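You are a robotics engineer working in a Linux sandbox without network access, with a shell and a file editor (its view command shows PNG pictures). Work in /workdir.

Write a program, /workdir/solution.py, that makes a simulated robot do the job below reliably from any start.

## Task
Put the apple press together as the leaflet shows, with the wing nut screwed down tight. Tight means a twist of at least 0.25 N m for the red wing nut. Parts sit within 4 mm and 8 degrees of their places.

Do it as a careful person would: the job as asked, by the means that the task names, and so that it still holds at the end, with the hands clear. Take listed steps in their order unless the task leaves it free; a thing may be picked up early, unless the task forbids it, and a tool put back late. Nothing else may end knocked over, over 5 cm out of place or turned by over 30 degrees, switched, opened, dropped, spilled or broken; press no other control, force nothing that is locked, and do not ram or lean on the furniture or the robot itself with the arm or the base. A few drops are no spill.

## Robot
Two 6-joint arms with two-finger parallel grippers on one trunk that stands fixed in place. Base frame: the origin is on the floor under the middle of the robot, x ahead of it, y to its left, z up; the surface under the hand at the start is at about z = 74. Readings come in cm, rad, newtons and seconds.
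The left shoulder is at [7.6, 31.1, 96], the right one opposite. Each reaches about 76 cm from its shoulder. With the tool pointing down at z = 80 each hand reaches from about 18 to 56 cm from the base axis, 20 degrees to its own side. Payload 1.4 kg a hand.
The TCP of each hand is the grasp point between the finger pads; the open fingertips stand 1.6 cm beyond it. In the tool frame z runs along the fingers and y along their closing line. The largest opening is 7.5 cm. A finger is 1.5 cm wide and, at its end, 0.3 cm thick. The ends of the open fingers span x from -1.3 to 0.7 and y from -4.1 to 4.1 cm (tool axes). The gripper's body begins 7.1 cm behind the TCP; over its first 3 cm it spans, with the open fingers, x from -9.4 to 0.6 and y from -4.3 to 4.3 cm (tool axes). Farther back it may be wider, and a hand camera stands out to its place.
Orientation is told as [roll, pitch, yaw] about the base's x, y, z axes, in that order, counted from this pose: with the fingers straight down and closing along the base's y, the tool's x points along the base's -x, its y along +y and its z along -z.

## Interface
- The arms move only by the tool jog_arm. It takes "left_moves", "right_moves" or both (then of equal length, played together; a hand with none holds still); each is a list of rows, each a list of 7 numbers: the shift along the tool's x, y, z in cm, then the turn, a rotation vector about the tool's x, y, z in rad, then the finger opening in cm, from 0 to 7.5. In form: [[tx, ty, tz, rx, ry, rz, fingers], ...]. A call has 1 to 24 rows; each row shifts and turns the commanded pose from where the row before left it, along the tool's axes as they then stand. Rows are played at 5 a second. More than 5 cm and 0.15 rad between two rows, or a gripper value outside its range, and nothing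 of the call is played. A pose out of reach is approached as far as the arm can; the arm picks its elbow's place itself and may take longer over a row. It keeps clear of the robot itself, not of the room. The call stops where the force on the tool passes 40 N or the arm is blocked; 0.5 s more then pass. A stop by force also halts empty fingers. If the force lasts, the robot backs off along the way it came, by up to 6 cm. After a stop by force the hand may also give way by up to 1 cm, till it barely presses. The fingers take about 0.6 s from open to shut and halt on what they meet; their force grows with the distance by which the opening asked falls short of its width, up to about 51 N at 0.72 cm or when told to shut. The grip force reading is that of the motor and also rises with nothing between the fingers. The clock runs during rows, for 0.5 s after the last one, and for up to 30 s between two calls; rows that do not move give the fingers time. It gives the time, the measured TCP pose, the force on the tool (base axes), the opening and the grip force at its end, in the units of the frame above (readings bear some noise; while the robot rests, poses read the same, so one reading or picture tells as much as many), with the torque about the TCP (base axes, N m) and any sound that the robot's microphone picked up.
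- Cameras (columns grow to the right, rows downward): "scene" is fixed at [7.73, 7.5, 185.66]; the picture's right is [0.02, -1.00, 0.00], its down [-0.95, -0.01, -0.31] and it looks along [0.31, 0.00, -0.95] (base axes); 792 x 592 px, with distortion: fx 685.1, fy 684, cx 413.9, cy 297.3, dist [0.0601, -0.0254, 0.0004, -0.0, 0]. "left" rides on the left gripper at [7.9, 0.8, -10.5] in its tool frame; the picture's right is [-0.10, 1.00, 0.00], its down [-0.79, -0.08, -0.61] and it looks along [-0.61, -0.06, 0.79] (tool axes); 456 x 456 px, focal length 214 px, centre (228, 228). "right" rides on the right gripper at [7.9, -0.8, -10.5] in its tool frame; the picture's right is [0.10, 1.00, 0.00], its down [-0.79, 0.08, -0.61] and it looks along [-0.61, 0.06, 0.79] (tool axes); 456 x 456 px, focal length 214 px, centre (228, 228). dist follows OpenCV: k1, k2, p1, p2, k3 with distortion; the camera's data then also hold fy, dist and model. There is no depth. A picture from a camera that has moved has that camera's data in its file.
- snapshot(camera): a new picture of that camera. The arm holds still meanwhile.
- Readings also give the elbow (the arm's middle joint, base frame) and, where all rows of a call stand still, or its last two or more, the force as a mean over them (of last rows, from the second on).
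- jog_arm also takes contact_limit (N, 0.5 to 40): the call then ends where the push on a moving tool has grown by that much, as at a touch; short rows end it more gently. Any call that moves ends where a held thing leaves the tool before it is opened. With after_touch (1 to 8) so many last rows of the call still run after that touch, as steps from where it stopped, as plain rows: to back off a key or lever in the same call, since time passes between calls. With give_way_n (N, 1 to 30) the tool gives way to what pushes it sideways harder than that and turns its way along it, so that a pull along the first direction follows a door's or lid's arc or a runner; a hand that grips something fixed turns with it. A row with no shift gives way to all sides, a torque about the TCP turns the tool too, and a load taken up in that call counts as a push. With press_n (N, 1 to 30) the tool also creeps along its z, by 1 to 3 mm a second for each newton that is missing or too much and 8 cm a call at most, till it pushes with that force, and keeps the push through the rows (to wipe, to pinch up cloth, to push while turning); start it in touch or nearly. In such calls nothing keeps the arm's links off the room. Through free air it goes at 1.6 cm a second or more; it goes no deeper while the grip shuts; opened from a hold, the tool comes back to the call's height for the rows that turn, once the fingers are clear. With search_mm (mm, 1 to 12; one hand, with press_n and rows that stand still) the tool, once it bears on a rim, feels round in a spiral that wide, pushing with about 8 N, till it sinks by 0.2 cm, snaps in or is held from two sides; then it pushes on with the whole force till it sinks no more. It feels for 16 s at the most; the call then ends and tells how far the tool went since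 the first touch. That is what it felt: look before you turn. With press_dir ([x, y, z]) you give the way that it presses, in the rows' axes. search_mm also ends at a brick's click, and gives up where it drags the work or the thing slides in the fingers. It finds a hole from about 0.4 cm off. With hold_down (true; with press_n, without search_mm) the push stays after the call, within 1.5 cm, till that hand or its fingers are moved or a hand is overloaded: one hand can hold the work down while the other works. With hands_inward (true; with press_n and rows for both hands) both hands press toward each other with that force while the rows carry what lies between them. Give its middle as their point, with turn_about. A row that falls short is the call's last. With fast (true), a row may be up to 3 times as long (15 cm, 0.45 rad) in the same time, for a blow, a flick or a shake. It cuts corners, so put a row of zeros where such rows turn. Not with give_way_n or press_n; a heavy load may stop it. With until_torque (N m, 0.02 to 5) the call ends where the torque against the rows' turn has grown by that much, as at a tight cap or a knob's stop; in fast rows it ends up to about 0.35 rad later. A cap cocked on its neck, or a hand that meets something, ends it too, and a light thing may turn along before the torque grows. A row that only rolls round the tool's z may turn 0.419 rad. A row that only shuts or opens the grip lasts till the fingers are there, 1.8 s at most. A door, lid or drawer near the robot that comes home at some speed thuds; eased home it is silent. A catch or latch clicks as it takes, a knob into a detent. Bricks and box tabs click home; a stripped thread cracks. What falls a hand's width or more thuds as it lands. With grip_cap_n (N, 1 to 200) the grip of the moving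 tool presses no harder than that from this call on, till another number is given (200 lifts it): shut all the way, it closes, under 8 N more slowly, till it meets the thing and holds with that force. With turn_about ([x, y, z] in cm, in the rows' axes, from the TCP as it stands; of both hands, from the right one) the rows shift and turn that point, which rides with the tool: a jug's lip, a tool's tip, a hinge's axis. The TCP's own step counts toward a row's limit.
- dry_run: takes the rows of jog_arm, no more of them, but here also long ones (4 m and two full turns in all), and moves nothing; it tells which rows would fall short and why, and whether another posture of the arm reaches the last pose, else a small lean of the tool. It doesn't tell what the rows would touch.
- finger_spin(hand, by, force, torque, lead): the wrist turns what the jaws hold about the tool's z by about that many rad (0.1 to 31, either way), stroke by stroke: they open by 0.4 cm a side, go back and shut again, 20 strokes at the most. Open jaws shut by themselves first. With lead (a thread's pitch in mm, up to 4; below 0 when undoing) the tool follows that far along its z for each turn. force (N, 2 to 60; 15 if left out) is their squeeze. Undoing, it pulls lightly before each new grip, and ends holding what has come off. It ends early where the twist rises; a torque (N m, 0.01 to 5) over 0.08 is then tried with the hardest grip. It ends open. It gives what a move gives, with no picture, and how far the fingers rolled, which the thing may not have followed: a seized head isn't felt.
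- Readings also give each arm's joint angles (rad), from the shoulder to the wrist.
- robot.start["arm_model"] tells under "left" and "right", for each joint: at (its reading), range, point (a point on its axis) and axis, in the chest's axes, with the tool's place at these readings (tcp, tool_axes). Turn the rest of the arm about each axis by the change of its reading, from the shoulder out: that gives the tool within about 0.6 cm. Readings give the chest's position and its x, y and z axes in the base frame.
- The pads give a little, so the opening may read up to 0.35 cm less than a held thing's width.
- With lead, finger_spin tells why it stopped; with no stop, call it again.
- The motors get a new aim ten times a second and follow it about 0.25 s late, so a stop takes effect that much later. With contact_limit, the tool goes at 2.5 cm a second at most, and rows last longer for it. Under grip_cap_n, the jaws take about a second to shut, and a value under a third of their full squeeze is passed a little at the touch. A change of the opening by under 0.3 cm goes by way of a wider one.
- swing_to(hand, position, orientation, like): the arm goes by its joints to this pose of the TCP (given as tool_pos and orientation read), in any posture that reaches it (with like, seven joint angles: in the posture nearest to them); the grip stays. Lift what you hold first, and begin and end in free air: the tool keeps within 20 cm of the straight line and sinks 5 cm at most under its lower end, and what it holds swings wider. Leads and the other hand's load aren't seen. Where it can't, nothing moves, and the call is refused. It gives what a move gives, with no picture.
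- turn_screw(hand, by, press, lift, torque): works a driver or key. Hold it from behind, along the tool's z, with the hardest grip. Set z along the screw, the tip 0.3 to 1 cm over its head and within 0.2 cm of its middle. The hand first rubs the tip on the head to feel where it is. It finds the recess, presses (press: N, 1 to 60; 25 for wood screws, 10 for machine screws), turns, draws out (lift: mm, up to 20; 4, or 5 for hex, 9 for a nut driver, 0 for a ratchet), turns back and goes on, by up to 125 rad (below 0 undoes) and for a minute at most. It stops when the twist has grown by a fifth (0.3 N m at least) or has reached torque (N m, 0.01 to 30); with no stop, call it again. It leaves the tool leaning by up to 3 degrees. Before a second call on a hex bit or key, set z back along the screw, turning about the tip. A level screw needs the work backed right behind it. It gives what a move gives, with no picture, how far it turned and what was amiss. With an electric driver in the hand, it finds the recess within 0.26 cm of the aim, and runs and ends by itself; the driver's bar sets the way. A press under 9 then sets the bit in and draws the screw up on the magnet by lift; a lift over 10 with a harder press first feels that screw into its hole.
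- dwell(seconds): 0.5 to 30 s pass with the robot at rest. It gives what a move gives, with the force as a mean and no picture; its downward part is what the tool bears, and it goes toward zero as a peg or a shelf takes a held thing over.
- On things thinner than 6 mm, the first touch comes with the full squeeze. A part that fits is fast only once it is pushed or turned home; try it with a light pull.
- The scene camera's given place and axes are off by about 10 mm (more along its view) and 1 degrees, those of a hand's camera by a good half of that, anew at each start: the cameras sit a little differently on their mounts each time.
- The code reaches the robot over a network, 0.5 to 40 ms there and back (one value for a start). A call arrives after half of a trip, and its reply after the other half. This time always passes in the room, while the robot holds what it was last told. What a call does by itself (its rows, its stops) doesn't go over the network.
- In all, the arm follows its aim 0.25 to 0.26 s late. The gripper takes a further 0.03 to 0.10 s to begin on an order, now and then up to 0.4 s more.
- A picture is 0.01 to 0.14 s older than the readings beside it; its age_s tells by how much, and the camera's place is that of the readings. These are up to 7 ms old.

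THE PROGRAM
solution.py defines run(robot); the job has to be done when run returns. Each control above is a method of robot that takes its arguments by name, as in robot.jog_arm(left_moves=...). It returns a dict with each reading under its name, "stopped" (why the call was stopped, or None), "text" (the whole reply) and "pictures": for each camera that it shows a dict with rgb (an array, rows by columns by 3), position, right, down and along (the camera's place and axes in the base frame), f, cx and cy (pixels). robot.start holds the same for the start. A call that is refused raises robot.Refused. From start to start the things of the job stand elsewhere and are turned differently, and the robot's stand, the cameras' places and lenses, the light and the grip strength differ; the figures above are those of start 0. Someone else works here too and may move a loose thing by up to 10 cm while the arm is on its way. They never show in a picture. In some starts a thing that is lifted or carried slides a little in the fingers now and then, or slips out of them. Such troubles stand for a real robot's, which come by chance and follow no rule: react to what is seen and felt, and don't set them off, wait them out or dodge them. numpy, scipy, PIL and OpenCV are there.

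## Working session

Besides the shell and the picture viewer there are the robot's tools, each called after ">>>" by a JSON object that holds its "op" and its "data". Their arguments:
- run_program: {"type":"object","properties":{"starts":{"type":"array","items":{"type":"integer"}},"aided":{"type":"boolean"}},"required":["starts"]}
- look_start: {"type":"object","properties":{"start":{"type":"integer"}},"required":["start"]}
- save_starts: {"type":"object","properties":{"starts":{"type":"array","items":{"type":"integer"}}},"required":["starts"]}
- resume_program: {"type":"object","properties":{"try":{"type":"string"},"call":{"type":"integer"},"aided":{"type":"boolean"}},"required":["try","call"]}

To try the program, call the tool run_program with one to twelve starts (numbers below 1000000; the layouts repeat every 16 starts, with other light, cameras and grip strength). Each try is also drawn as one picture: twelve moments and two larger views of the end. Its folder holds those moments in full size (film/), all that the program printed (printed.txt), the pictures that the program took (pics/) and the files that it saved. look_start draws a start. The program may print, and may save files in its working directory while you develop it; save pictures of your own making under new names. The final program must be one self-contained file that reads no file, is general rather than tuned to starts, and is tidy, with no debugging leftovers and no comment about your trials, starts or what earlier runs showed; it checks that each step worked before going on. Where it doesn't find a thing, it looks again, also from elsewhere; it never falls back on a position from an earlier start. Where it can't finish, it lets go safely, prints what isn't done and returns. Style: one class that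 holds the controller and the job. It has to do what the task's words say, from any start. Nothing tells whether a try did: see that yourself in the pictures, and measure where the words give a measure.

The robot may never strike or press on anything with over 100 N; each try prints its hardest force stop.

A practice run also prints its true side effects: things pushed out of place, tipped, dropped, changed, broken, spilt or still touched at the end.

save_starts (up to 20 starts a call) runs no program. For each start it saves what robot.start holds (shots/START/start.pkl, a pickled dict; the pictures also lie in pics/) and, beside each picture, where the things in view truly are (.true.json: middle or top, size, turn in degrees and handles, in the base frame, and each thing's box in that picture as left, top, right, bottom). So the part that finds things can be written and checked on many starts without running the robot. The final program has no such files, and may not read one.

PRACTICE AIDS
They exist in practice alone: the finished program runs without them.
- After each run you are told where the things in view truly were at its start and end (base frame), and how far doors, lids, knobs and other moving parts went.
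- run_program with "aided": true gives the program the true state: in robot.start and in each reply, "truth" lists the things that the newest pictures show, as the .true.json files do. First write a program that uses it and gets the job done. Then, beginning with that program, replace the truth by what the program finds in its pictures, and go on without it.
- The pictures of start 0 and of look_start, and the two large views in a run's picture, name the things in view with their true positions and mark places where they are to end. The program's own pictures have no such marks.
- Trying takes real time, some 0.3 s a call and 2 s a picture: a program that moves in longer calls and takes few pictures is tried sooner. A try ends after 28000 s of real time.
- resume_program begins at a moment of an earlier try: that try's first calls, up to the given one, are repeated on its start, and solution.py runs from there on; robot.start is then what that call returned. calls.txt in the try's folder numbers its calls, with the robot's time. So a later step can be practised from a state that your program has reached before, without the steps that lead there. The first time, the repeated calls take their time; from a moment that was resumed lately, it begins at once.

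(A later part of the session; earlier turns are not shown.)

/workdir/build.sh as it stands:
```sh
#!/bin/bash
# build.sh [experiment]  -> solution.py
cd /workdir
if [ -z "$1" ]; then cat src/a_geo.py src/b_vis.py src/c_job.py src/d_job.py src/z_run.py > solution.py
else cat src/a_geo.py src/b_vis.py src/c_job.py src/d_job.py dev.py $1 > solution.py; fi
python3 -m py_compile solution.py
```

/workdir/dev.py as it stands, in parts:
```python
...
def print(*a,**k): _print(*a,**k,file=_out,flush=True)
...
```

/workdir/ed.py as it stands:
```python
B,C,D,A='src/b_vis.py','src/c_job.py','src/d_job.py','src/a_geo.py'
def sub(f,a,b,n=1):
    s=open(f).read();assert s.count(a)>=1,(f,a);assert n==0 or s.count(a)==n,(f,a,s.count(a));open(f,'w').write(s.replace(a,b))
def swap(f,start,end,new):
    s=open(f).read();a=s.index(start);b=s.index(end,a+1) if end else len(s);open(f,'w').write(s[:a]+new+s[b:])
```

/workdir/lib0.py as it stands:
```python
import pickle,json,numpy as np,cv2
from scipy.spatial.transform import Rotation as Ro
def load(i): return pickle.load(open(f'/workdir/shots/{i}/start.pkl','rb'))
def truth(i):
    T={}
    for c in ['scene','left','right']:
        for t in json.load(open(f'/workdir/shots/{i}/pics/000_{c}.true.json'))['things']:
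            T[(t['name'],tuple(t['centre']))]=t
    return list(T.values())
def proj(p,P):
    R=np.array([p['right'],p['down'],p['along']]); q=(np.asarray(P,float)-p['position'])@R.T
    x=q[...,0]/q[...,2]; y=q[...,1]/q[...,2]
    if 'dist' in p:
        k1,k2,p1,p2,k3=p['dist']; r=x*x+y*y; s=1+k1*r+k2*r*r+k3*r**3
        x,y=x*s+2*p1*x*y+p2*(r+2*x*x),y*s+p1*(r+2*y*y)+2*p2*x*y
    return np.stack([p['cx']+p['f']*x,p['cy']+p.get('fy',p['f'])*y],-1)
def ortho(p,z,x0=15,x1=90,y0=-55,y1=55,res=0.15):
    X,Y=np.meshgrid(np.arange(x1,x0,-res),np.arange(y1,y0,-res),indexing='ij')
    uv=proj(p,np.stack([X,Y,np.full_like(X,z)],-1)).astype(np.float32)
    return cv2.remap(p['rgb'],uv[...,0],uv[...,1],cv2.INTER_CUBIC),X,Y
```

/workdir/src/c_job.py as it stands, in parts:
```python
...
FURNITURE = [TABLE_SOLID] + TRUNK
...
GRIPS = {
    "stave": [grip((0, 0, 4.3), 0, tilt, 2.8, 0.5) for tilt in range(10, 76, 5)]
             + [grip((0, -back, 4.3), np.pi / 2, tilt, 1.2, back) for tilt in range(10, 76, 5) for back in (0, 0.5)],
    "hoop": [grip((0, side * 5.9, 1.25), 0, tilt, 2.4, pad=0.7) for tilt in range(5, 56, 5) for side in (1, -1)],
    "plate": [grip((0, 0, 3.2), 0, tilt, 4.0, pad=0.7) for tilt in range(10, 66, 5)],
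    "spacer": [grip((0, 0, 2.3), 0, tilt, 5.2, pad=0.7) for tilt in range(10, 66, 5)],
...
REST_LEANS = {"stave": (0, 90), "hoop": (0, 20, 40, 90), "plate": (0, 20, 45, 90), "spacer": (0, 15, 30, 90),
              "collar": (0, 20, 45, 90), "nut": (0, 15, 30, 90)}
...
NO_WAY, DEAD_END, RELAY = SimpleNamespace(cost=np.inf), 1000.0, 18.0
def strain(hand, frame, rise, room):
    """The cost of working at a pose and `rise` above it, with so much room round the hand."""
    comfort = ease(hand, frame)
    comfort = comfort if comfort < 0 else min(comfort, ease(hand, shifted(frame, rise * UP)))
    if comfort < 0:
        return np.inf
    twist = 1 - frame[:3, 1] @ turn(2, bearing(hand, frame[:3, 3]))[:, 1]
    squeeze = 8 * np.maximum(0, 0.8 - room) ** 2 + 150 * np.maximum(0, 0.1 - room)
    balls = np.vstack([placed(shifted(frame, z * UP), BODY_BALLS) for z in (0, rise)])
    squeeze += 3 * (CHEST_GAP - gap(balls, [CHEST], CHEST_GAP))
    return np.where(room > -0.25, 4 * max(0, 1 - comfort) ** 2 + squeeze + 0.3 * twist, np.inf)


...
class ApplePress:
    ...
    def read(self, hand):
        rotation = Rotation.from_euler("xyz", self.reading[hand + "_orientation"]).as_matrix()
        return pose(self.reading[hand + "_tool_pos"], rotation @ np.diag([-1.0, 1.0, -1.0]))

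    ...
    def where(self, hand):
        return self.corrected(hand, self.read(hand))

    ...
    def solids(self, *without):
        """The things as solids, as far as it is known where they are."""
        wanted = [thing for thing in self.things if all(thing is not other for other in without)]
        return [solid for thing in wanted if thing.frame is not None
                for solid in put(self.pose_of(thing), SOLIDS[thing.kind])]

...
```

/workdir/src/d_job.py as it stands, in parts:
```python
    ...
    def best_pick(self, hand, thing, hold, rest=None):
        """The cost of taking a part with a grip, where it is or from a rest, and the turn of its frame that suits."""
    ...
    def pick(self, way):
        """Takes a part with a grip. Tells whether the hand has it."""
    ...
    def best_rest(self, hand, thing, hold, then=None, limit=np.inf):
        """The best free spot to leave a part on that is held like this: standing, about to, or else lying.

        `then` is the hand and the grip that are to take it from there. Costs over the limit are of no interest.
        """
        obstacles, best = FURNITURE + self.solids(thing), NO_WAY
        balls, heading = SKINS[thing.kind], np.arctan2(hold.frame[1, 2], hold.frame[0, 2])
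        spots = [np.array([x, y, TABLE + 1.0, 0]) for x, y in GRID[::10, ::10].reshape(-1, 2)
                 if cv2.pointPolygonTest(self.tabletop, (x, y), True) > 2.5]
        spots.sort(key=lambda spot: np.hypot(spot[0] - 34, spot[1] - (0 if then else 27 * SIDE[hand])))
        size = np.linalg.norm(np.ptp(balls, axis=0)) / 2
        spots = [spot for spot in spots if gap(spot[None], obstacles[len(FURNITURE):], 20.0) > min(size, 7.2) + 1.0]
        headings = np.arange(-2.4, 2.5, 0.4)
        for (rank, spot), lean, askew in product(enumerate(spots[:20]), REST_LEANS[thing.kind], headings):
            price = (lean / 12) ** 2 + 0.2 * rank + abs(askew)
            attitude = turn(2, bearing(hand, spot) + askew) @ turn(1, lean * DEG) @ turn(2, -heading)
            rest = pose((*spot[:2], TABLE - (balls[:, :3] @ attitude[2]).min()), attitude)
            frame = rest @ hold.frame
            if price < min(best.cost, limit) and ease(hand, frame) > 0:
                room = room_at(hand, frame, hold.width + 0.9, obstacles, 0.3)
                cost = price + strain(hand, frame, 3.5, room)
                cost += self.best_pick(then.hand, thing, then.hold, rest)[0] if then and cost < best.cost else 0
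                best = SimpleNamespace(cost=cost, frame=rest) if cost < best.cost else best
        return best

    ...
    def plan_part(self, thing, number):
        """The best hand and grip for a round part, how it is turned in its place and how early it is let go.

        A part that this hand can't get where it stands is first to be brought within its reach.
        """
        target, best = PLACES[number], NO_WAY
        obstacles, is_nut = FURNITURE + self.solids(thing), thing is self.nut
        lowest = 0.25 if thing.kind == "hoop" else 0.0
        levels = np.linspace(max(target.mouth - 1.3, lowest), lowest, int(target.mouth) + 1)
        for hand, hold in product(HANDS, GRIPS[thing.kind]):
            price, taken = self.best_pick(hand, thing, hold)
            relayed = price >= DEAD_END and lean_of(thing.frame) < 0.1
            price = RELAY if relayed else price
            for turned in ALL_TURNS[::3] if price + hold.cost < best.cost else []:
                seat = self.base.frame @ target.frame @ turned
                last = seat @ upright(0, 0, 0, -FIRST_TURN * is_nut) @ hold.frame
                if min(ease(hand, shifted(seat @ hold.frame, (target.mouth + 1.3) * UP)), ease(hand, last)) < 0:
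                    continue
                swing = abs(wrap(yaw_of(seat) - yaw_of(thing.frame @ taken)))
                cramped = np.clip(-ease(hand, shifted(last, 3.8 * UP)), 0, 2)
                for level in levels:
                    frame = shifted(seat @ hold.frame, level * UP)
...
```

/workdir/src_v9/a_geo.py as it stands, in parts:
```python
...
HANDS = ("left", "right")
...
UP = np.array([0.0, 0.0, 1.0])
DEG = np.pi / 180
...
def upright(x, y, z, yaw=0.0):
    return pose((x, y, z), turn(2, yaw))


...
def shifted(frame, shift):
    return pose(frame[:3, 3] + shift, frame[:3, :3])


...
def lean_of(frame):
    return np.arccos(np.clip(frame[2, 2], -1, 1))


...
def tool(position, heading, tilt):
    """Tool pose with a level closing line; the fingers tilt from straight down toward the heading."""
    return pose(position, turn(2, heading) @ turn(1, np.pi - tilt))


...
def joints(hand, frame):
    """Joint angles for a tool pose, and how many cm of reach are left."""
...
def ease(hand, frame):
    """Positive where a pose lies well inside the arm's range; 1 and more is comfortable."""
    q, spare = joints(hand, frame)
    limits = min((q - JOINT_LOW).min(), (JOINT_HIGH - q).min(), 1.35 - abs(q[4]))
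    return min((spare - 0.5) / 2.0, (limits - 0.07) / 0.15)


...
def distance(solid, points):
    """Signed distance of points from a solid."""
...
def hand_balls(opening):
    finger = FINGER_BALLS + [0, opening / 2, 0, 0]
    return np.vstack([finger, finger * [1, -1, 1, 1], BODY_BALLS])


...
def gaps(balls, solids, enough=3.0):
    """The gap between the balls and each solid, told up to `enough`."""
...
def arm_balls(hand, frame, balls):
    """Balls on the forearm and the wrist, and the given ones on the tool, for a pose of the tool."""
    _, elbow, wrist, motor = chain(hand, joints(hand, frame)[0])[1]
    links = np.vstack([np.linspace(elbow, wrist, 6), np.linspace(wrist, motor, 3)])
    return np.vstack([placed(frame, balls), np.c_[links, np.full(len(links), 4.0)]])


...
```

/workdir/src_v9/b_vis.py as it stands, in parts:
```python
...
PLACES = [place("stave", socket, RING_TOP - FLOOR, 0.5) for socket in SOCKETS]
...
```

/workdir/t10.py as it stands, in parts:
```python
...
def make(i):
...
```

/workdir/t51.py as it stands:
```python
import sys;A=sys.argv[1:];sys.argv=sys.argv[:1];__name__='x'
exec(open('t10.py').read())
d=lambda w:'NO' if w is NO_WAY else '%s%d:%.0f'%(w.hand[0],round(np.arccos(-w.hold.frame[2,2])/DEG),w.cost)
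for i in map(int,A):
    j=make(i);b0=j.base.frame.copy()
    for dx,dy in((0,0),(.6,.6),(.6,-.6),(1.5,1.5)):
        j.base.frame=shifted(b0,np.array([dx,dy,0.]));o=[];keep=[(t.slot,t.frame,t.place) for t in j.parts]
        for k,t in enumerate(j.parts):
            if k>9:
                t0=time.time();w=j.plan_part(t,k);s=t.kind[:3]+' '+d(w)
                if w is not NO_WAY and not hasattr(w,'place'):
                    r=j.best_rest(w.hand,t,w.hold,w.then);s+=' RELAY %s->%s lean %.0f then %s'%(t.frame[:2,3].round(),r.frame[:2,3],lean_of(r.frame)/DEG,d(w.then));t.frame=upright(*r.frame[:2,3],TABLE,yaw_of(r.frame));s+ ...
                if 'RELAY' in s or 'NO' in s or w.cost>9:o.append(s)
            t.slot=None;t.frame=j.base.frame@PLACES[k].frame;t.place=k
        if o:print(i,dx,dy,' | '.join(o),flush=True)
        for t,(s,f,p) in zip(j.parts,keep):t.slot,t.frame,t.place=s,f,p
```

```bash
cd /workdir; for r in 021_start15 022_start15 030_start63 034_start95; do echo == $r; grep -i -n "collar" runs/$r/dbg.txt | cut -c1-210 | head -8; done; cat > t53.py <<'EOF'
import sys;A=sys.argv[1:];sys.argv=sys.argv[:1];__name__='x'
exec(open('t10.py').read())
j=make(15);b0=j.base.frame.copy();t=j.parts[14]
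for k,p in enumerate(j.parts[:14]): p.slot=None;p.frame=j.base.frame@PLACES[k].frame;p.place=k
f0=t.frame.copy();S=FURNITURE+j.solids(t)
for dx,dy in((0,0),(-.5,-.5)):
    res=[]
    for hand,tilt,hd in product(HANDS,range(20,66,3),range(-120,121,3)):
        fr=tool(f0[:3,3]+[dx,dy,.95],hd*DEG,tilt*DEG)@upright(0,0,-1.1)
        e=min(ease(hand,fr),ease(hand,shifted(fr,3.5*UP)))
        if e>-.25:
            b=hand_balls(4.8);b[:,3]+=.3*(b[:,2]<-3);ab=arm_balls(hand,fr,b);g=gaps(ab,S,1.);k=g.argmin();i=(distance(S[k],ab[:,:3])-ab[:,3]).argmin()
            res.append((round(g.min(),2),hand[0],tilt,hd,round(e,2),round(joints(hand,fr)[1],1),int(k),b[i].round(1).tolist() if i<len(b) else 'arm'))
    for h in 'lr':
        for r in [r for r in sorted(res,reverse=True) if r[1]==h][:5]:print(dx,dy,r)
EOF
python3 t53.py | sed 's/np.float64//g'
```

```text
== 021_start15
== 022_start15
23:   fit 7 scene fit_thing:collar share 0.86/76 [-0.1  -0.02 -0.01 -0.01  0.02 -0.  ] sd [0.8 0.2 1.5 0.3 0.3 5.8]
24:   fit 7 scene fit_thing:collar share 0.24/83 [ 0.54 -0.24  0.02  0.01 -0.02 -0.16] sd [1.4 0.7 1.9 0.3 0.3 5.8]
25:   fit 7 scene fit_thing:collar share 0.27/83 [ 2.02  0.15  0.12  0.05 -0.12 -0.22] sd [1.7 0.7 2.  0.3 0.3 5.8]
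74:   fit 38 scene fit_thing:collar share 0.86/76 [-0.31 -0.09 -0.01 -0.    0.01 -0.02] sd [0.7 0.2 1.2 0.3 0.3 5.7]
75:   fit 38 scene fit_thing:collar share 0.19/83 [-0.11  0.07 -0.    0.    0.    0.03] sd [1.3 0.7 1.5 0.3 0.3 5.7]
76:   fit 38 scene fit_thing:collar share 0.23/83 [-0.19 -0.24 -0.02 -0.01  0.01 -0.04] sd [1.4 0.6 1.6 0.3 0.3 5.7]
485:PICK 560 collar left w 3.6 tilt 50 place 14 early 0.6 cost 7.9 [62.68 -0.09 74.  ]
488:   fit 566 left fit_thing:collar share 0.73/82 [-0.21 -0.29 -0.28  0.06  0.02 -0.07] sd [0.3 0.9 0.4 0.2 0.2 2.3]
== 030_start63
22:   fit 8 left fit_thing:collar share 0.80/72 [-0.02  0.13 -0.03  0.01  0.04  0.11] sd [1.8 1.4 1.4 0.3 0.3 5.8]
65:   fit 42 scene fit_thing:collar share 0.87/67 [-0.3   0.05 -0.04  0.03  0.06  0.01] sd [1.4 1.3 1.8 0.3 0.3 5.7]
680:PICK 802 collar left w 3.6 tilt 50 place 14 early 0.6 cost 25.7 [62.67 -0.23 74.  ]
683:   fit 808 left fit_thing:collar share 0.80/82 [-0.24 -0.05 -0.31 -0.    0.07 -0.01] sd [0.2 0.8 0.4 0.2 0.2 2.3]
685:NOTE DROP collar at [62.3 -0.3 78.2]
689:NOTE HUNT collar@815
723:NOTE GIVEUP a collar is nowhere to be seen 888
== 034_start95
20:   fit 4 scene fit_thing:collar share 0.90/78 [-0.12 -0.06 -0.02  0.01  0.05 -0.03] sd [0.8 0.2 1.5 0.3 0.3 5.8]
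67:   fit 35 scene fit_thing:collar share 0.89/78 [-0.   -0.01 -0.01  0.    0.02 -0.  ] sd [0.7 0.2 1.2 0.3 0.3 5.7]
487:PICK 536 collar left w 3.6 tilt 50 place 14 early 0.6 cost 7.9 [62.69 -0.01 74.  ]
490:   fit 542 left fit_thing:collar share 0.86/82 [-0.14 -0.57 -0.21  0.02 -0.02 -0.13] sd [0.3 1.  0.4 0.2 0.2 2.3]
494:   fit 549 left see_load:collar share 0.56/60 [-0.03  0.01  0.04  0.03  0.   -0.01] sd [0.6 0.9 0.1 0.4 0.5 0.6]
495:   fit 549 left see_load:collar share 0.66/58 [ 0.18 -0.27 -0.1   1.98  0.24  0.01] sd [0.9 1.8 0.2 0.6 0.7 1.1]
496:   fit 549 left see_load:collar share 0.68/59 [ 0.21 -0.36 -0.11  2.1   0.03 -0.05] sd [1.  2.  0.2 0.6 0.7 1.7]
501:   fit 560 left see_load:collar share 0.55/61 [-0.01  0.01  0.04  0.06 -0.01 -0.01] sd [0.5 0.9 0.1 0.4 0.5 0.6]
0 0 ((0.09), 'l', 50, -75, (-0.11), (0.4), 0, [0.7, 2.4, 1.6, 0.0])
0 0 ((0.08), 'l', 50, -72, (0.24), (1.1), 6, [-2.0, -4.3, -3.7, 0.3])
0 0 ((0.07), 'l', 47, -72, (-0.15), (0.3), 6, [-0.9, -4.6, -4.3, 0.3])
0 0 ((-0.11), 'l', 50, -69, (0.57), (1.7), 6, [-0.9, -4.6, -4.3, 0.3])
0 0 ((-0.17), 'l', 47, -69, (0.15), (1.0), 6, [-0.9, -4.6, -4.3, 0.3])
0 0 ((-1.06), 'r', 47, 69, (-0.15), (0.3), 4, [0.7, 4.0, -3.0, 0.3])
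0 0 ((-1.06), 'r', 47, 66, (0.12), (0.9), 4, [0.7, 4.0, -3.0, 0.3])
0 0 ((-1.09), 'r', 47, 63, (0.37), (1.4), 4, [8.7, 0.0, -12.2, 2.6])
0 0 ((-1.17), 'r', 44, 63, (-0.1), (0.5), 6, [8.7, 0.0, -12.2, 2.6])
0 0 ((-1.25), 'r', 50, 72, (-0.04), (0.5), 4, [0.7, 4.0, -3.0, 0.3])
-0.5 -0.5 ((-0.29), 'l', 50, -75, (0.07), (0.8), 6, [-0.9, -4.6, -4.3, 0.3])
-0.5 -0.5 ((-0.47), 'l', 44, -69, (-0.11), (0.5), 6, [0.7, -4.3, -3.7, 0.3])
-0.5 -0.5 ((-0.48), 'l', 47, -69, (0.32), (1.3), 6, [-0.9, -4.0, -3.0, 0.3])
-0.5 -0.5 ((-0.48), 'l', 47, -72, (0.02), (0.7), 6, [-0.2, -4.8, -5.0, 0.3])
-0.5 -0.5 ((-0.49), 'l', 50, -69, (0.74), (2.1), 6, [-0.9, -4.0, -3.0, 0.3])
-0.5 -0.5 ((-1.0), 'r', 44, 66, (-0.02), (0.6), 4, [0.7, 3.7, -2.4, 0.0])
-0.5 -0.5 ((-1.02), 'r', 44, 63, (0.22), (1.1), 6, [8.7, 0.0, -12.2, 2.6])
-0.5 -0.5 ((-1.06), 'r', 47, 72, (-0.13), (0.4), 4, [0.7, 4.0, -3.0, 0.3])
-0.5 -0.5 ((-1.06), 'r', 47, 66, (0.44), (1.5), 4, [0.7, 3.7, -2.4, 0.0])
-0.5 -0.5 ((-1.06), 'r', 47, 63, (0.69), (2.0), 4, [0.7, 4.0, -3.0, 0.3])grep: runs/021_start15/dbg.txt: No such file or directory
```

```bash
cd /workdir; python3 - <<'EOF'
from ed import *
sub(D,'''        for hand, hold in product(HANDS, GRIPS[thing.kind]):
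            price, taken = self.best_pick(hand, thing, hold)
            relayed = price >= DEAD_END and lean_of(thing.frame) < 0.1
            price = RELAY if relayed else price
''','''        picks = [(*self.best_pick(hand, thing, hold), hand, hold) for hand, hold in product(HANDS, GRIPS[thing.kind])]
        relay = RELAY + min(pick[0] for pick in picks)
        for price, taken, hand, hold in picks:
            price, relayed = min(price, relay), price > relay
''')
sub(D,"A part that this hand can't get where it stands is first to be brought within its reach.","A part that this hand can hardly get where it stands is first to be brought within its reach.")
sub(C,"np.where(room > -0.25,","np.where(room > -0.55,")
EOF
./build.sh; (python3 t51.py 0 1 2 3 4 5 6 7 > /tmp/a.txt & python3 t51.py 8 9 10 11 12 13 14 15 > /tmp/b.txt; wait); cat /tmp/a.txt /tmp/b.txt
cp solution.py /tmp/new.py; mkdir -p /tmp/old; cat src_v9/a_geo.py src_v9/b_vis.py src_v9/c_job.py src_v9/d_job.py src_v9/z_run.py > /tmp/old/solution.py; sed 's#open(.solution.py.)#open("/tmp/old/solution.py")#' t10.py > t10old.py; sed -i 's/        if not hasattr(w,.place.):/        if not hasattr(w,"place"):/' t10old.py
```

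```text
1 0.6 0.6 nut r35:7 RELAY [ 64. -25.]->[45. -0.] lean 15 then l45:22 => l45:4 2s
1 0.6 -0.6 nut r50:9
1 1.5 1.5 spa r25:0 RELAY [ 45. -33.]->[45. -0.] lean 0 then l40:21 => l40:2 4s | spa r25:0 RELAY [ 55. -24.]->[45. -0.] lean 0 then l40:19 => l40:1 3s | nut r35:7 RELAY [ 64. -25.]->[45. -0.] lean 15 then l45:22 => l45:4 2s
6 1.5 1.5 spa r35:0 RELAY [ 66. -21.]->[39. -0.] lean 0 then l30:18 => l30:0 2s | col l50:1097
11 0.6 0.6 nut r50:10
11 1.5 1.5 spa r25:0 RELAY [ 46. -26.]->[42. -0.] lean 0 then l30:20 => l30:1 5s | nut r20:5 RELAY [ 53. -27.]->[42. -0.] lean 15 then l30:21 => l30:4 2s
15 0 0 col l50:27
15 0.6 0.6 col l50:1106
15 0.6 -0.6 col l50:1047
15 1.5 1.5 col NO
```

```bash
cd /workdir; export OMP_NUM_THREADS=1 OPENBLAS_NUM_THREADS=1; (timeout 560 python3 t10.py 1 4 6 8 10 13 15 > /tmp/a.txt & timeout 560 python3 t10old.py 1 4 6 8 10 13 15 > /tmp/b.txt; wait); sed -i 's/ plan[0-9]*s//g; s#[0-9]c/[0-9]*s##g' /tmp/a.txt /tmp/b.txt; diff /tmp/a.txt /tmp/b.txt | cut -c1-330; wc -l /tmp/a.txt
```

```text
7 /tmp/a.txt
```

```bash
cd /workdir; python3 - <<'EOF'
from ed import *
sub(D,'''        headings = np.arange(-2.4, 2.5, 0.4)
        for (rank, spot), lean, askew in product(enumerate(spots[:20]), REST_LEANS[thing.kind], headings):
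''','''        leans = [0] if then else REST_LEANS[thing.kind]
        for (rank, spot), lean, askew in product(enumerate(spots[:20]), leans, np.arange(-2.4, 2.5, 0.4)):
''')
EOF
./build.sh; export OMP_NUM_THREADS=1 OPENBLAS_NUM_THREADS=1; (python3 t51.py 1 6 11 > /tmp/a.txt & timeout 500 python3 t10.py 1 8 13 | sed 's/ plan[0-9]*s//g; s#[0-9]c/[0-9]*s##g' > /tmp/c.txt; wait); cat /tmp/a.txt; grep -E '^(1|8|13) ' /tmp/b.txt | diff - /tmp/c.txt | cut -c1-400; grep -c relay /tmp/c.txt
```

```text
1 0.6 0.6 nut r45:10 RELAY [ 64. -25.]->[45. -0.] lean 0 then l45:22 => l45:4 4s
1 0.6 -0.6 nut r50:9
1 1.5 1.5 spa r25:0 RELAY [ 45. -33.]->[45. -0.] lean 0 then l40:21 => l40:2 3s | spa r25:0 RELAY [ 55. -24.]->[45. -0.] lean 0 then l40:19 => l40:1 3s | nut r45:10 RELAY [ 64. -25.]->[45. -0.] lean 0 then l45:22 => l45:4 4s
6 1.5 1.5 spa r35:0 RELAY [ 66. -21.]->[39. -0.] lean 0 then l30:18 => l30:0 2s | col l50:1097
11 0.6 0.6 nut r50:10
11 1.5 1.5 spa r25:0 RELAY [ 46. -26.]->[42. -0.] lean 0 then l30:20 => l30:1 5s | nut r30:9 RELAY [ 53. -27.]->[42. -0.] lean 0 then l30:21 => l30:3 10s
1
```

```bash
cd /workdir; cat src/b_vis.py
```

```text
# ---------------------------------------------------------------- pictures

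EDGE_BIAS = 0.25  # pixels by which all edges of a thing may show too far in or out


def view_of(picture):
    left, _, right = np.linalg.svd(np.array([picture["right"], picture["down"], picture["along"]]).T)
    given = pose(picture["position"], left @ right)
    return SimpleNamespace(given=given, frame=given, rgb=np.asarray(picture["rgb"], np.float32)[..., :3],
                           focal=np.array([picture["f"], picture.get("fy", picture["f"])]),
                           centre=np.array([picture["cx"], picture["cy"]]) - 0.5, dist=picture.get("dist"))


def project(view, points):
    local = (points - view.frame[:3, 3]) @ view.frame[:3, :3]
    flat = np.clip(local[..., :2] / np.maximum(local[..., 2:], 1e-3), -3, 3)
    if view.dist is not None:
        k1, k2, p1, p2, k3 = view.dist
        x, y = flat[..., 0], flat[..., 1]
        r = np.minimum(x * x + y * y, 1.5)
        scale = 1 + r * (k1 + r * (k2 + r * k3))
        flat = np.stack([x * scale + 2 * p1 * x * y + p2 * (r + 2 * x * x),
                         y * scale + p1 * (r + 2 * y * y) + 2 * p2 * x * y], -1)
    return view.centre + view.focal * flat


def in_picture(view, pixels, border=4):
    return ((pixels > border) & (pixels < np.array(view.rgb.shape[1::-1]) - 1 - border)).all(-1)


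def sample(image, pixels):
    pixels = pixels.astype(np.float32)
    return cv2.remap(image, pixels[..., 0], pixels[..., 1], cv2.INTER_CUBIC, borderMode=cv2.BORDER_REPLICATE)


def hides(solid, eye, points, margin=0.1):
    """Which points the solid hides from the eye."""
    start = carry(inverse(solid.frame), eye)
    ray = (points - eye) @ solid.frame[:3, :3]
    near, far = np.zeros(len(ray)), 1 - 0.1 / np.linalg.norm(ray, axis=1)
    if solid.bore is None:
        planes = solid.planes if hasattr(solid, "planes") else faces(solid)[1]
    else:
        planes = np.array([[0, 0, 1, -solid.half[2]], [0, 0, -1, -solid.half[2]]])
        a, b = (ray[:, :2] ** 2).sum(1) + 1e-9, ray[:, :2] @ start[:2]
        square = b * b - a * (start[:2] @ start[:2] - (solid.half[0] + margin) ** 2)
        root = np.sqrt(np.maximum(square, 0))
        near, far = np.maximum(near, (-b - root) / a), np.minimum(far, (root - b) / a)
    rate = ray @ planes[:, :3].T
    crossing = (margin - planes[:, :3] @ start - planes[:, 3]) / np.where(np.abs(rate) < 1e-9, 1e-9, rate)
    near = np.maximum(near, np.where(rate <= -1e-9, crossing, -np.inf).max(1))
    far = np.minimum(far, np.where(rate > -1e-9, crossing, np.inf).min(1))
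    hit = near < far
    if solid.bore:
        ends = [np.linalg.norm(start[:2] + t[:, None] * ray[:, :2], axis=1) for t in (near, far)]
        hit &= np.maximum(*ends) > solid.bore - margin
    return hit


def hidden(solids, eye, points, margin=0.1):
    covered = np.zeros(len(points), bool)
    for solid in solids:
        covered |= hides(solid, eye, points, margin)
    return covered


def shown(view, points, screens):
    """Which points lie in a picture with nothing in front of them."""
    eye = view.frame[:3, 3]
    seen = in_picture(view, project(view, points)) & ((points - eye) @ view.frame[:3, 2] > 1)
    seen[seen] = ~hidden(screens, eye, points[seen], 0.2)
    return seen


def hand_screens(frame, opening):
    """A hand's body and fingers, as they stand in a camera's way."""
    screens = [box(frame @ pose((-4.3, 0, -7.9)), (5.3, 4.4 + opening / 4, 1.9)),
               tube(frame @ pose((-4.3, 0, 0)), 3.2, -20, -8)]
    for side in (1, -1):
        finger = box(frame @ pose((0, side * opening / 2, 0)), (0, 0, 0))
        finger.planes = np.array([[1, 0, 0.06, -1.0], [0, -side, 0, 0], [0, 0, 1, -1.6], [0, 0, -1, -7],
                                  [-0.81, 0, 0.586, -1.32], [0, 0.95 * side, 0.3, -0.85]])
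        screens.append(finger)
    return screens


# An edge sample is a row of: point, tangent, way into the thing, tint (all zero: any change of colour).

def line_edges(start, end, inward, tint, spacing):
    start, end = np.asarray(start, float), np.asarray(end, float)
    length = np.linalg.norm(end - start)
    count = max(3, int(length / spacing))
    along = np.linspace(0.22, length - 0.22, count)[:, None] / length
    return np.c_[start + along * (end - start), np.tile(np.r_[(end - start) / length, inward, tint], (count, 1))]


def circle_edges(radius, z, inward, tint, spacing):
    angle = np.linspace(0, 2 * np.pi, max(20, int(2 * np.pi * radius / spacing)), endpoint=False)
    out = np.c_[np.cos(angle), np.sin(angle), 0 * angle]
    return np.c_[radius * out + z * UP, np.cross(UP, out), inward * -out, np.tile(tint, (len(out), 1))]


def box_edges(solid, eye, spacing):
    corners, planes = faces(solid)
    sides, across, lines, found = planes[:-2, :3], solid.half * [0, 1, 0], [], []
    for k, corner in enumerate(corners):
        lines.append((corner - across, corner + across, sides[k - 1], sides[k]))
        lines += [(corner + way * across, corners[k + 1 - len(corners)] + way * across, sides[k], np.array([0, way, 0]))
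                  for way in (1, -1)]
    for start, end, first, second in lines:
        sight = (eye - (start + end) / 2) / np.linalg.norm(eye - (start + end) / 2)
        least, most = sorted([sight @ first, sight @ second])
        if np.linalg.norm(end - start) > 0.55 and most > 0 and (least <= 0 or least > 0.12 and first @ second < 0.3):
            inward, tint = (-(first + second), solid.tint) if least <= 0 else (first - second, (0, 0, 0))
            found.append(line_edges(start, end, inward, tint, spacing))
    return found


def tube_edges(solid, eye, spacing):
    radius, high = solid.half[0], solid.half[2]
    found = []
    for end in (1, -1):
        rim = circle_edges(radius, end * high, 1, solid.tint, spacing)
        wall_seen = ((rim[:, :3] - eye) * rim[:, 6:9]).sum(1) > 0
        face_seen = end * eye[2] > high
        rim[:, 8] = -end
        if face_seen:
            rim[wall_seen, 8], rim[wall_seen, 9:] = end, 0
            if solid.bore:
                found.append(circle_edges(solid.bore, end * high, -1, (0, 0, 0), spacing))
        found.append(rim[wall_seen | face_seen])
    away = np.hypot(eye[0], eye[1])
    if away > radius and high > 0.3:
        for side in (1, -1):
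            out = turn(2, np.arctan2(eye[1], eye[0]) + side * np.arccos(radius / away))[:, 0]
            found.append(line_edges(radius * out - high * UP, radius * out + high * UP, -out, solid.tint, spacing))
    return found


def moved_edges(frame, edges):
    rotation = frame[:3, :3].T
    return np.c_[carry(frame, edges[:, :3]), edges[:, 3:6] @ rotation, edges[:, 6:9] @ rotation, edges[:, 9:]]


def outline(solids, eye, spacing=0.45):
    """Samples of the edges that solids show to the eye."""
    found = []
    for solid in solids:
        maker = box_edges if solid.bore is None else tube_edges
        parts = maker(solid, carry(inverse(solid.frame), eye), spacing)
        edges = moved_edges(solid.frame, np.vstack(parts + [np.zeros((0, 12))]))
        found.append(edges[~hidden([other for other in solids if other is not solid], eye, edges[:, :3], 0.04)])
    return np.vstack(found)


def traced(view, frame, shape, screens):
    """The visible edges of a shape: pixels, inward normals, tints and how the pixels follow a nudge."""
    eye = view.frame[:3, 3]
    edges = moved_edges(frame, shape(carry(inverse(frame), eye)))
    edges = edges[in_picture(view, project(view, edges[:, :3])) & ~hidden(screens, eye, edges[:, :3], 0.15)]
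    points = edges[:, :3]
    pixels = project(view, points)
    slope = np.stack([project(view, points + 0.01 * axis) - pixels for axis in np.eye(3)], -1) / 0.01
    tangent, inward = (np.einsum("nij,nj->ni", slope, edges[:, k:k + 3]) for k in (3, 6))
    normal = tangent[:, ::-1] * [-1, 1] / (np.linalg.norm(tangent, axis=1, keepdims=True) + 1e-9)
    normal *= np.where((normal * inward).sum(1) < 0, -1, 1)[:, None]
    follow = np.concatenate([slope, np.cross((points - frame[:3, 3])[:, None], slope)], -1)
    return pixels, normal, edges[:, 9:], follow


def edge_offsets(view, pixels, normal, tint, reach):
    """How far along its normal the picture's edge lies from each sample, and how strong it is."""
    ticks = np.arange(-reach - 0.75, reach + 0.76, 0.25)
    line = pixels[:, None] + ticks[:, None] * normal[:, None]
    across = normal[:, None, ::-1] * [-1, 1]
    profile = sum(sample(view.rgb, line + k * across) for k in (-1, 0, 1)) / 3
    change = profile[:, 4:] - profile[:, :-4]
    size = np.linalg.norm(change, axis=2) / np.sqrt(3)
    signed = (change * tint[:, None]).sum(2)
    strength = np.where(tint.any(1)[:, None], np.clip(2 * signed, 0, size), size)
    strength = strength * 100 / (profile.mean((1, 2))[:, None] + 50)
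    before, here, after = strength[:, :-2], strength[:, 1:-1], strength[:, 2:]
    ticks = ticks[3:-3]
    merit = np.where((here > before) & (here >= after), np.sqrt(here) * np.exp(-0.7 * (ticks / reach) ** 2), 0)
    pick = np.arange(len(pixels)), merit.argmax(1)
    bend = np.minimum(before[pick] - 2 * here[pick] + after[pick], -1e-6)
    offset = ticks[pick[1]] + 0.125 * np.clip((before[pick] - after[pick]) / bend, -1, 1)
    return offset, np.where(merit[pick] > 0, here[pick], 0)


def rough_nudges(view, pixels, normal, tint, follow, doubt, random):
    """The nudges within the doubt that lay the samples best on the picture's edges."""
    soft = cv2.GaussianBlur(view.rgb, (0, 0), 1.1)
    scale = 100 / 8 / (cv2.blur(soft.mean(2), (9, 9))[..., None] + 50)
    slopes = np.concatenate([cv2.Sobel(soft, -1, 1, 0) * scale, cv2.Sobel(soft, -1, 0, 1) * scale], 2)
    slopes = (slopes / (np.linalg.norm(slopes, axis=2, keepdims=True) + 4.0)).reshape(-1, 6)
    some = random.permutation(len(pixels))[:160]
    pixels, normal, tint, follow = pixels[some], normal[some].astype(np.float32), tint[some], follow[some]
    signed, tint = tint.any(1), (tint / (np.linalg.norm(tint, axis=1, keepdims=True) + 1e-9)).astype(np.float32)
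    root, (rows, columns) = np.linalg.cholesky(doubt), view.rgb.shape[:2]
    motion = (follow @ root).reshape(-1, 6)

    def merit(draws):
        at = np.rint(pixels + (draws @ motion.T).reshape(len(draws), -1, 2)).astype(np.int32)
        found = slopes[np.clip(at[..., 1], 0, rows - 1) * columns + np.clip(at[..., 0], 0, columns - 1)]
        across = found[..., :3] * normal[:, :1] + found[..., 3:] * normal[:, 1:]
        size = np.sqrt((across**2).sum(2))
        size -= 0.7 * np.sqrt(np.maximum((found**2).sum(2) - size**2, 0))
        agreement = np.where(signed, np.minimum(3 * (across * tint).sum(2), size), size)
        return np.maximum(agreement, -0.1).mean(1) - 0.003 * (draws**2).sum(1)

    spread, axes = np.linalg.eigh(motion.T @ motion / len(pixels))
    spread = np.sqrt(np.maximum(spread, 1e-9))
    count = int(np.clip(12 * np.maximum(spread / 1.2, 1).prod(), 200, 9000))
    draws = np.vstack([np.zeros(6), 1.25 * random.standard_normal((count, 6))])
    merits = np.concatenate([merit(draws[k:k + 1000]) for k in range(0, len(draws), 1000)])
    for keep, width in ((40, 2.0), (24, 1.4), (16, 1.0), (10, 0.7), (6, 0.5)):
        best = np.argsort(-merits)[:keep]
        draws, merits = draws[best], merits[best]
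        trials = draws[:, None] + (random.standard_normal((keep, 40, 6)) * np.minimum(0.5, width / spread)) @ axes.T
        trials[:, 0] = draws
        results = merit(trials.reshape(-1, 6)).reshape(keep, -1)
        draws, merits = trials[np.arange(keep), results.argmax(1)], results.max(1)
    return draws[np.argsort(-merits)[:2]] @ root.T


def fit(view, frame, shape, doubt, screens=()):
    """Finds a shape near a pose whose nudge has the covariance `doubt`.

    Gives the pose, what doubt is left, and the share of the visible samples that lie on an edge.
    """
    best = SimpleNamespace(frame=frame, doubt=doubt, share=0.0, count=0, merit=-np.inf)
    trace = traced(view, frame, shape, screens)
    if len(trace[0]) < 12:
        return best
    firmness = np.linalg.inv(doubt)
    for step in [*rough_nudges(view, *trace, doubt, np.random.default_rng(0)), np.zeros(6)]:
        for reach in (3.0, 2.0, 1.5, 1.25, 1.25):
            pixels, normal, tint, follow = traced(view, nudged(frame, step), shape, screens)
            if len(pixels) < 12:
                break
            offset, strength = edge_offsets(view, pixels, normal, tint, reach)
            slope, change = np.c_[np.einsum("ni,nij->nj", normal, follow), np.ones(len(pixels))], np.zeros(7)
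            for _ in range(4):
                miss = offset - slope @ change
                weight = 3.0 * strength**2 / (strength**2 + 36) / (1 + (3.0 * miss / reach) ** 2) ** 2
                left = np.linalg.inv(block_diag(firmness, EDGE_BIAS**-2) + slope.T @ (weight[:, None] * slope))
                change = left @ (slope.T @ (weight * offset) - np.r_[firmness @ step, 0])
            step = step + change[:6]
        else:
            good = strength**2 / (strength**2 + 9) * np.exp(-((offset - slope @ change) / 0.7) ** 2)
            merit = good.sum() / (len(good) + 20) - 0.003 * (step @ firmness @ step + (change[6] / EDGE_BIAS) ** 2)
            if merit > best.merit:
                best = SimpleNamespace(frame=nudged(frame, step), doubt=left[:6, :6], share=good.mean(),
                                       count=len(good), merit=merit)
    return best


def spread(shift, lean, axes=np.eye(3), pivot=(0, 0, 0)):
    """Covariance of a nudge, from the deviations of its shift and of its turn about a pivot, along given axes."""
    both = np.kron(np.eye(2), axes)
    both[:3, 3:] = np.cross(pivot, axes.T).T
    return both @ np.diag(np.r_[np.broadcast_to(shift, 3), np.broadcast_to(lean, 3)] ** 2) @ both.T


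# ---------------------------------------------------------------- the parts

def inner_points(solids, count=80):
    points = np.random.default_rng(0).uniform(-7.5, 7.5, (100000, 3))
    return points[np.min([distance(solid, points) for solid in solids], 0) < -0.15][:count]


HERE = np.eye(4)
HALF_TURNS = [upright(0, 0, 0, yaw) for yaw in (0, np.pi)]
ALL_TURNS = [upright(0, 0, 0, yaw * DEG) for yaw in range(0, 360, 5)]
RED, REDDISH, WARM, YELLOWISH = (1, -1, 0), (1, 0, 0), (1, 0, -1), (0, 1, -1)
GREENISH, BRIGHT = (-1, 1, 0), (0.33, 0.33, 0.33)
SOCKETS = [upright(0, 0, 0, np.pi / 2 + k * np.pi / 5) @ pose((SOCKET_RADIUS, 0, FLOOR + STAVE[2] - RING_TOP))
           for k in range(10)]
RACK_PLACES = [pose(RACK_STEP * (column, row, 0) + (RACK_FLOOR + STAVE[2] - TABLE) * UP)
               for row in (-0.5, 0.5) for column in range(-2, 3)]
SPINDLE = tube(HERE, SPINDLE_RADIUS, FLOOR - RING_TOP, SPINDLE_TOP - RING_TOP)
SPOUT = box(pose((-11, 0, -1.3)), (1.5, 1.8, 1.1))
BASE_SOLIDS = [tube(HERE, TRAY_RADIUS, TABLE - RING_TOP, FLOOR - RING_TOP), tube(HERE, 7.0, -2, 0, 4.8),
               tube(HERE, TRAY_RADIUS, -2, RIM_TOP - RING_TOP, 9.5), SPOUT, SPINDLE]
RACK_SOLID = box(pose((0, 0, RACK[2])), RACK, YELLOWISH)
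LEAFLET = box(pose(rotation=turn(1, 0.51)) @ pose((0, 0, 15.1)), (0.05, 21.0, 15.1), BRIGHT)
WING = [(1.15, 1.87), (1.96, 3.0), (2.68, 3.0), (3.0, 2.75), (3.0, 1.65), (2.06, 0.53), (1.15, 0.42)]
FIXTURES = ("base", "leaflet", "rack")
SOLIDS = {
    "base": BASE_SOLIDS,
    "leaflet": [LEAFLET],
    "rack": [RACK_SOLID],
    "stave": [box(HERE, STAVE - 0.02)],
    "hoop": [tube(HERE, 7.1, 0, 1.9, 4.75)],
    "plate": [tube(HERE, 4.5, 0, 1.8, 0.65, WARM), tube(HERE, 2.0, 1.8, 4.3, 0.65)],
    "spacer": [tube(HERE, 2.6, 0, 3.5, 0.65, WARM)],
    "collar": [tube(HERE, 1.8, 0, 1.2, 0.65, YELLOWISH)],
    "nut": [tube(HERE, 1.25, 0.08, 1.85, 0.6, RED), *(prism(turned, WING, 0.35, RED) for turned in HALF_TURNS)],
}
SKINS = {kind: np.vstack([skin(solid) for solid in solids]) for kind, solids in SOLIDS.items() if kind not in FIXTURES}
BODIES = {kind: inner_points(SOLIDS[kind][:1 if kind == "plate" else None]) for kind in SKINS}  # of the part's colour
# What turns a part into itself: about its axis, and end for end.
TURNS = {kind: HALF_TURNS if kind in ("stave", "nut") else ALL_TURNS for kind in SKINS}
FLIPS = {kind: pose(2 * SOLIDS[kind][0].frame[:3, 3], turn(0, np.pi)) for kind in ("stave", "hoop", "spacer", "collar")}


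def place(kind, frame, mouth, play=0.4):
    """Where a part goes, in the base's frame, the height over it at which it enters, and how far off it may sit."""
    return SimpleNamespace(kind=kind, frame=frame, mouth=mouth, play=play)


PLACES = [place("stave", socket, RING_TOP - FLOOR, 0.5) for socket in SOCKETS]
PLACES += [place("hoop", pose((0, 0, 86.35 - RING_TOP)), 1.65)]
STACK = [("plate", FLOOR), ("spacer", 82.3), ("spacer", 85.8), ("collar", 89.3), ("nut", NUT_START)]
PLACES += [place(kind, pose((0, 0, seat - RING_TOP)), SPINDLE_TOP - seat) for kind, seat in STACK]


def flat_base_edges():
    """The edges on top of the socket ring and of the tray's rim."""
    wide, side = np.tan(np.pi / 10), []
    for radius, half, way in ((6.8, 6.8 * wide, -1), (4.82, 4.82 * wide, 1), (6.445, 1.44, 1), (5.165, 1.44, -1)):
        side.append(line_edges((radius, -half, 0), (radius, half, 0), (way, 0, 0), REDDISH, 0.55))
    side += [line_edges((5.25, 1.44 * way, 0), (6.35, 1.44 * way, 0), (0, way, 0), REDDISH, 0.5) for way in (1, -1)]
    ring = [moved_edges(upright(0, 0, 0, yaw_of(socket)), np.vstack(side)) for socket in SOCKETS]
    return np.vstack(ring + [circle_edges(9.5, RIM_TOP - RING_TOP, -1, (0, 1, 0), 0.7)])


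FLAT_BASE_EDGES = flat_base_edges()


def base_shape(eye):
    rim = circle_edges(TRAY_RADIUS, RIM_TOP - RING_TOP, 1, GREENISH, 0.5)
    edges = np.vstack([FLAT_BASE_EDGES, rim[((rim[:, :3] - eye) * rim[:, 6:9]).sum(1) < 0]])
    edges = edges[(edges[:, 0] > -9) | (np.abs(edges[:, 1]) > 2.2)]
    return np.vstack([edges[~hides(SPINDLE, eye, edges[:, :3], 0.15)], outline([SPINDLE], eye)])


def shape_of(solids, spacing=0.45):
    return lambda eye: outline(solids, eye, spacing)


# ---------------------------------------------------------------- finding things by colour

CELL = 0.3
GRID = np.dstack(np.meshgrid(np.arange(18, 90, CELL), np.arange(-54, 54, CELL), indexing="ij"))
PATCH = np.dstack(np.meshgrid(*[np.arange(-85, 86) * CELL] * 2, [0.0], indexing="ij")).reshape(-1, 3)
# The height at which a thing shows, the range of its colour and its footprint.
LOOKS = {
    "base": (79.0, (-9, -9, -9), (-0.2, 9, 9), tube(HERE, TRAY_RADIUS, -1, 1, 6.8)),
    "rack": (76.8, (0.055, -9, -9), (0.2, -0.14, 9), box(HERE, RACK)),
    "stave": (79.0, (0.04, -0.42, -9), (0.135, -0.09, 9), box(HERE, STAVE)),
    "hoop": (75.6, (-0.16, -0.06, -0.3), (-0.035, 0.16, 0.33), tube(HERE, 7.1, -1, 1, 4.75)),
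    "plate": (75.2, (0.13, -9, -9), (0.36, -0.15, 9), tube(HERE, 4.5, -1, 1, 2.0)),
    "spacer": (76.0, (0.15, -9, -9), (0.36, -0.15, 9), tube(HERE, 2.6, -1, 1)),
    "collar": (74.8, (-0.03, -9, -9), (0.15, -0.34, 9), tube(HERE, 1.8, -1, 1)),
    "nut": (75.5, (0.38, -9, -9), (9, 9, 9), box(HERE, (2.6, 0.8, 1))),
}
# From the logs of red, green and blue to a redness and a blueness that shade leaves alone, and a brightness.
COLOUR_AXES = np.float32([[1, -0.95, 0], [0, -1.15, 1], [0, 1, 0]])


def colour_match(view, kind, screens):
    """For each pixel, from 1 where it has a thing's colour to -1 where it hasn't, counted from the table's colour."""
    _, low, high, _ = LOOKS[kind]
    colours = np.log(cv2.GaussianBlur(view.rgb, (0, 0), 0.6) + 50) @ COLOUR_AXES.T
    table = np.array(list(product(range(26, 71), range(-44, 45), [TABLE + 0.5])))
    bare = sample(colours, project(view, table)[None])[0][shown(view, table, screens)]
    bare = bare[(np.abs(bare[:, 0] - 0.3) < 0.27) & (bare[:, 2] > 4.35)]
    if not len(bare):
        return 0 * colours[..., 0]
    colours -= np.median(bare, 0)
    return np.clip((np.minimum(colours - low, high - colours) / [0.02, 0.05, 0.1]).min(2), -1, 1).astype(np.float32)


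def colour_map(view, kind, screens):
    """Over a level grid: 1 where the picture has a thing's colour, -1 where it hasn't and 0 where it is screened."""
    points = np.dstack([GRID, np.full(GRID.shape[:2], LOOKS[kind][0])])
    match = sample(colour_match(view, kind, screens), project(view, points))
    return (shown(view, points, screens) * np.sign(match)).astype(np.float32)


def candidates(colours, kind, most=3):
    """Level poses at which a colour map has a patch of the thing's size."""
    height, _, _, footprint = LOOKS[kind]
    seen, match = np.abs(colours), np.maximum(colours, 0)
    yaws = np.arange(0, np.pi, 0.12) if footprint.bore is None else [0.0]
    scores = []
    for yaw in yaws:
        away = distance(footprint, PATCH @ turn(2, yaw)).reshape(171, 171)
        inside, around = (away < 0) / (away < 0).sum(), (np.abs(away - 1.5) < 1) / (np.abs(away - 1.5) < 1).sum()
        covered, visible, spilt = (cv2.filter2D(image, -1, weights, borderType=cv2.BORDER_CONSTANT)
                                   for image, weights in ((match, inside), (seen, inside), (match, around)))
        scores.append(covered / (0.75 * visible + 0.25) - 0.6 * spilt)
    score, turned, found = np.max(scores, 0), np.argmax(scores, 0), []
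    while len(found) < most and score.max() > 0.25:
        at = np.unravel_index(score.argmax(), score.shape)
        found.append(upright(*GRID[at], height, yaws[turned[at]]))
        score[np.linalg.norm(GRID - GRID[at], axis=2) < footprint.half[:2].max() + 1] = 0
    return found


def leaflet_spot(view, base):
    """The level pose beyond the base at which the leaflet's outline best parts a white inside from a darker outside."""
    ticks = np.linspace(-0.9, 0.9, 7)
    rim = np.array([row for way, tick in product((1, -1), ticks)
                    for row in ((0, way, tick, 0, way, 0), (0, tick, way, 0, 0, way))])
    sides = [carry(LEAFLET.frame, rim[:, :3] * LEAFLET.half + 0.7 * way * rim[:, 3:]) for way in (-1, 1)]
    spots = GRID[::3, ::3][(np.abs(GRID[::3, ::3] - base[:2, 3] - [18, 0]) < [10, 28]).all(2)]
    spots, eye = np.c_[spots, np.full(len(spots), TABLE)], view.frame[:3, 3]
    whiteness, best = np.log(cv2.GaussianBlur(view.rgb, (0, 0), 1.0).min(2) + 20), (-np.inf, None)
    for yaw in np.arange(-0.5, 0.5, 0.04):
        inner, outer = (spots[:, None] + side @ turn(2, yaw).T for side in sides)
        pixels = project(view, inner), project(view, outer)
        seen = in_picture(view, pixels[0]) & in_picture(view, pixels[1]) & ((inner - eye) @ view.frame[:3, 2] > 1)
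        score = (seen * np.clip(sample(whiteness, pixels[0]) - sample(whiteness, pixels[1]), -0.1, 0.25)).sum(1)
        best = max(best, (score.max(), upright(*spots[score.argmax()], yaw)), key=lambda found: found[0])
    return best[1]


def on_table(view, frame, height):
    """The level pose at a height that shows where the frame does."""
    eye = view.frame[:3, 3]
    ray = frame[:3, 3] - eye
    return upright(*(eye + ray * (height - eye[2]) / ray[2]), yaw_of(frame))


# ---------------------------------------------------------------- finding a part that has fallen

VOXEL, CORNER, VOXELS = 0.5, np.array([20, -54, TABLE - 0.75]), (132, 216, 44)
RESTING = np.array([turn(axis, angle * np.pi / 2) for axis, angle in ((0, 0), (0, 0), (0, 1), (1, 1), (0, 2))])


def new_tally(solids):
    """A count, over the space on and around the solids, of how far pictures speak for a part's being there."""
    points = CORNER + VOXEL * np.indices(VOXELS).reshape(3, -1).T
    free = np.min([distance(solid, points) for solid in solids], 0)
    near = (free > 0) & (free < 7)
    return SimpleNamespace(points=points[near], near=near, support=free[near] < 2.5,
                           votes=np.where(near, 0, np.where(free < -0.2, -4, 0)).astype(np.float32))


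def vote(tally, view, twins, alike, tabletop):
    """Counts a picture in. The part's colour counts less off the table or on things alike, and least on its twins."""
    seen = shown(view, tally.points, view.screens)
    points, eye = tally.points[seen], view.frame[:3, 3]
    pixels = np.rint(project(view, points)).astype(int)
    votes = view.match[pixels[:, 1], pixels[:, 0]]
    rays = points[votes > 0] - eye
    ends = eye + rays * (TABLE - eye[2]) / np.minimum(rays[:, 2:], -1e-3)
    beyond = np.array([cv2.pointPolygonTest(tabletop, end, True) < -12 for end in ends[:, :2].tolist()], bool)
    doubtful = [hidden(twins, eye, ends, 0.6), beyond | hidden(alike, eye, ends, 0.3)]
    votes[votes > 0] *= np.select(doubtful, [0.1, 0.4], 1)
    tally.votes[np.flatnonzero(tally.near)[seen]] += np.where(votes > 0, votes, 1.5 * votes)


def colour_at(view, kind, frame):
    """How well a picture has a part's colour where it would show the part at a pose, from -1 to 1."""
    points = carry(frame, BODIES[kind])
    match = sample(view.match, project(view, points)[None])[0][shown(view, points, view.screens)]
    return match.sum() / (len(match) + 1)


def mistaken(view, kind, frame, twins):
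    """Whether a part at a pose would show just where one of its twins does."""
    eye = view.frame[:3, 3]
    beyond = eye + 2 * (carry(frame, BODIES[kind]) - eye)
    return any(hides(twin, eye, beyond, 0.5).mean() > 0.8 for twin in twins)


def borne(kind, frame, solids):
    """Whether a part at a pose lies on the solids and not in them, with its middle over what it touches."""
    points = placed(frame, SKINS[kind])[:, :3]
    away, lower, inner = (np.min([distance(solid, some) for solid in solids], 0)
                          for some in (points, points - 0.3 * UP, carry(frame, BODIES[kind])))
    touching = away < 1.0
    if away.min() < -1.0 or (inner < 0).mean() > 0.35 or not (touching & (lower < away - 0.15)).any():
        return False
    footing = cv2.convexHull(points[touching, :2].astype(np.float32))
    return cv2.pointPolygonTest(footing, points.mean(0)[:2].tolist(), True) > -0.8


def likeliest(tally, centre, reach, tried=()):
    """The best-voted point that could bear a part, near a centre and away from those tried, and its votes."""
    votes = uniform_filter(tally.votes.clip(-0.5, 2).reshape(VOXELS), 3).ravel()[tally.near]
    away = np.linalg.norm((tally.points - centre)[:, :2], axis=1)
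    wanted = tally.support & (away < reach)
    for spot in tried:
        wanted &= np.linalg.norm(tally.points - spot, axis=1) > 4
    votes = np.where(wanted, votes / (1 + (away / 30) ** 2), -np.inf)
    return tally.points[votes.argmax()], votes.max()


def guesses(tally, kind, spot, random, most=10):
    """Poses near a spot, unlike each other, in which a part lies low and best fills the well-voted space."""
    def merit(rotations, positions):
        points = positions[..., None, :] + body @ np.swapaxes(rotations, -1, -2)
        cells = np.ravel_multi_index(np.moveaxis(np.rint((points - CORNER) / VOXEL).astype(int), -1, 0), VOXELS, "clip")
        return (tally.votes[cells].clip(-3, 3) - 0.05 * points[..., 2]).mean(-1)

    body, count = BODIES[kind], 12000
    weights = tally.votes[tally.near].clip(1e-3, 3) ** 3 * (np.linalg.norm(tally.points - spot, axis=1) < 4)
    loose = np.arange(count) % 2 == 0
    yaws = Rotation.from_rotvec(random.uniform(0, 2 * np.pi, (count, 1)) * UP).as_matrix()
    rotations = yaws @ random.choice(RESTING, count)
    rotations[loose] = Rotation.from_quat(random.standard_normal((loose.sum(), 4))).as_matrix()
    positions = random.choice(tally.points, count, p=weights / weights.sum(dtype=float))
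    positions = positions - np.einsum("nij,nj->ni", rotations, random.choice(body, count))
    merits = merit(rotations, positions)
    for keep, width in ((400, 1.0), (200, 0.7), (120, 0.5), (120, 0.3)):
        best = np.ravel([np.argsort(np.where(sort, -merits, np.inf))[:keep // 2] for sort in (~loose, loose)])
        rotations, positions, loose = rotations[best], positions[best], loose[best]
        nudges = width * random.standard_normal((keep, 30, 6)) * (np.arange(30) > 0)[:, None]
        nudges[~loose, :, 3:5] = 0
        turns = Rotation.from_rotvec(0.2 * nudges[..., 3:].reshape(-1, 3)).as_matrix().reshape(keep, 30, 3, 3)
        rotations, positions = turns @ rotations[:, None], positions[:, None] + 0.6 * nudges[..., :3]
        merits = merit(rotations, positions)
        pick = np.arange(keep), merits.argmax(1)
        rotations, positions, merits = rotations[pick], positions[pick], merits[pick]
    found = []
    for k in np.argsort(0.15 * loose - merits):
        frame = pose(positions[k], rotations[k])
        if all(np.min([distance(solid, carry(frame, body)) for solid in put(other, SOLIDS[kind])], 0).max() > 0.35
               for other in found):
            found.append(frame)
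    return found[:most]
```

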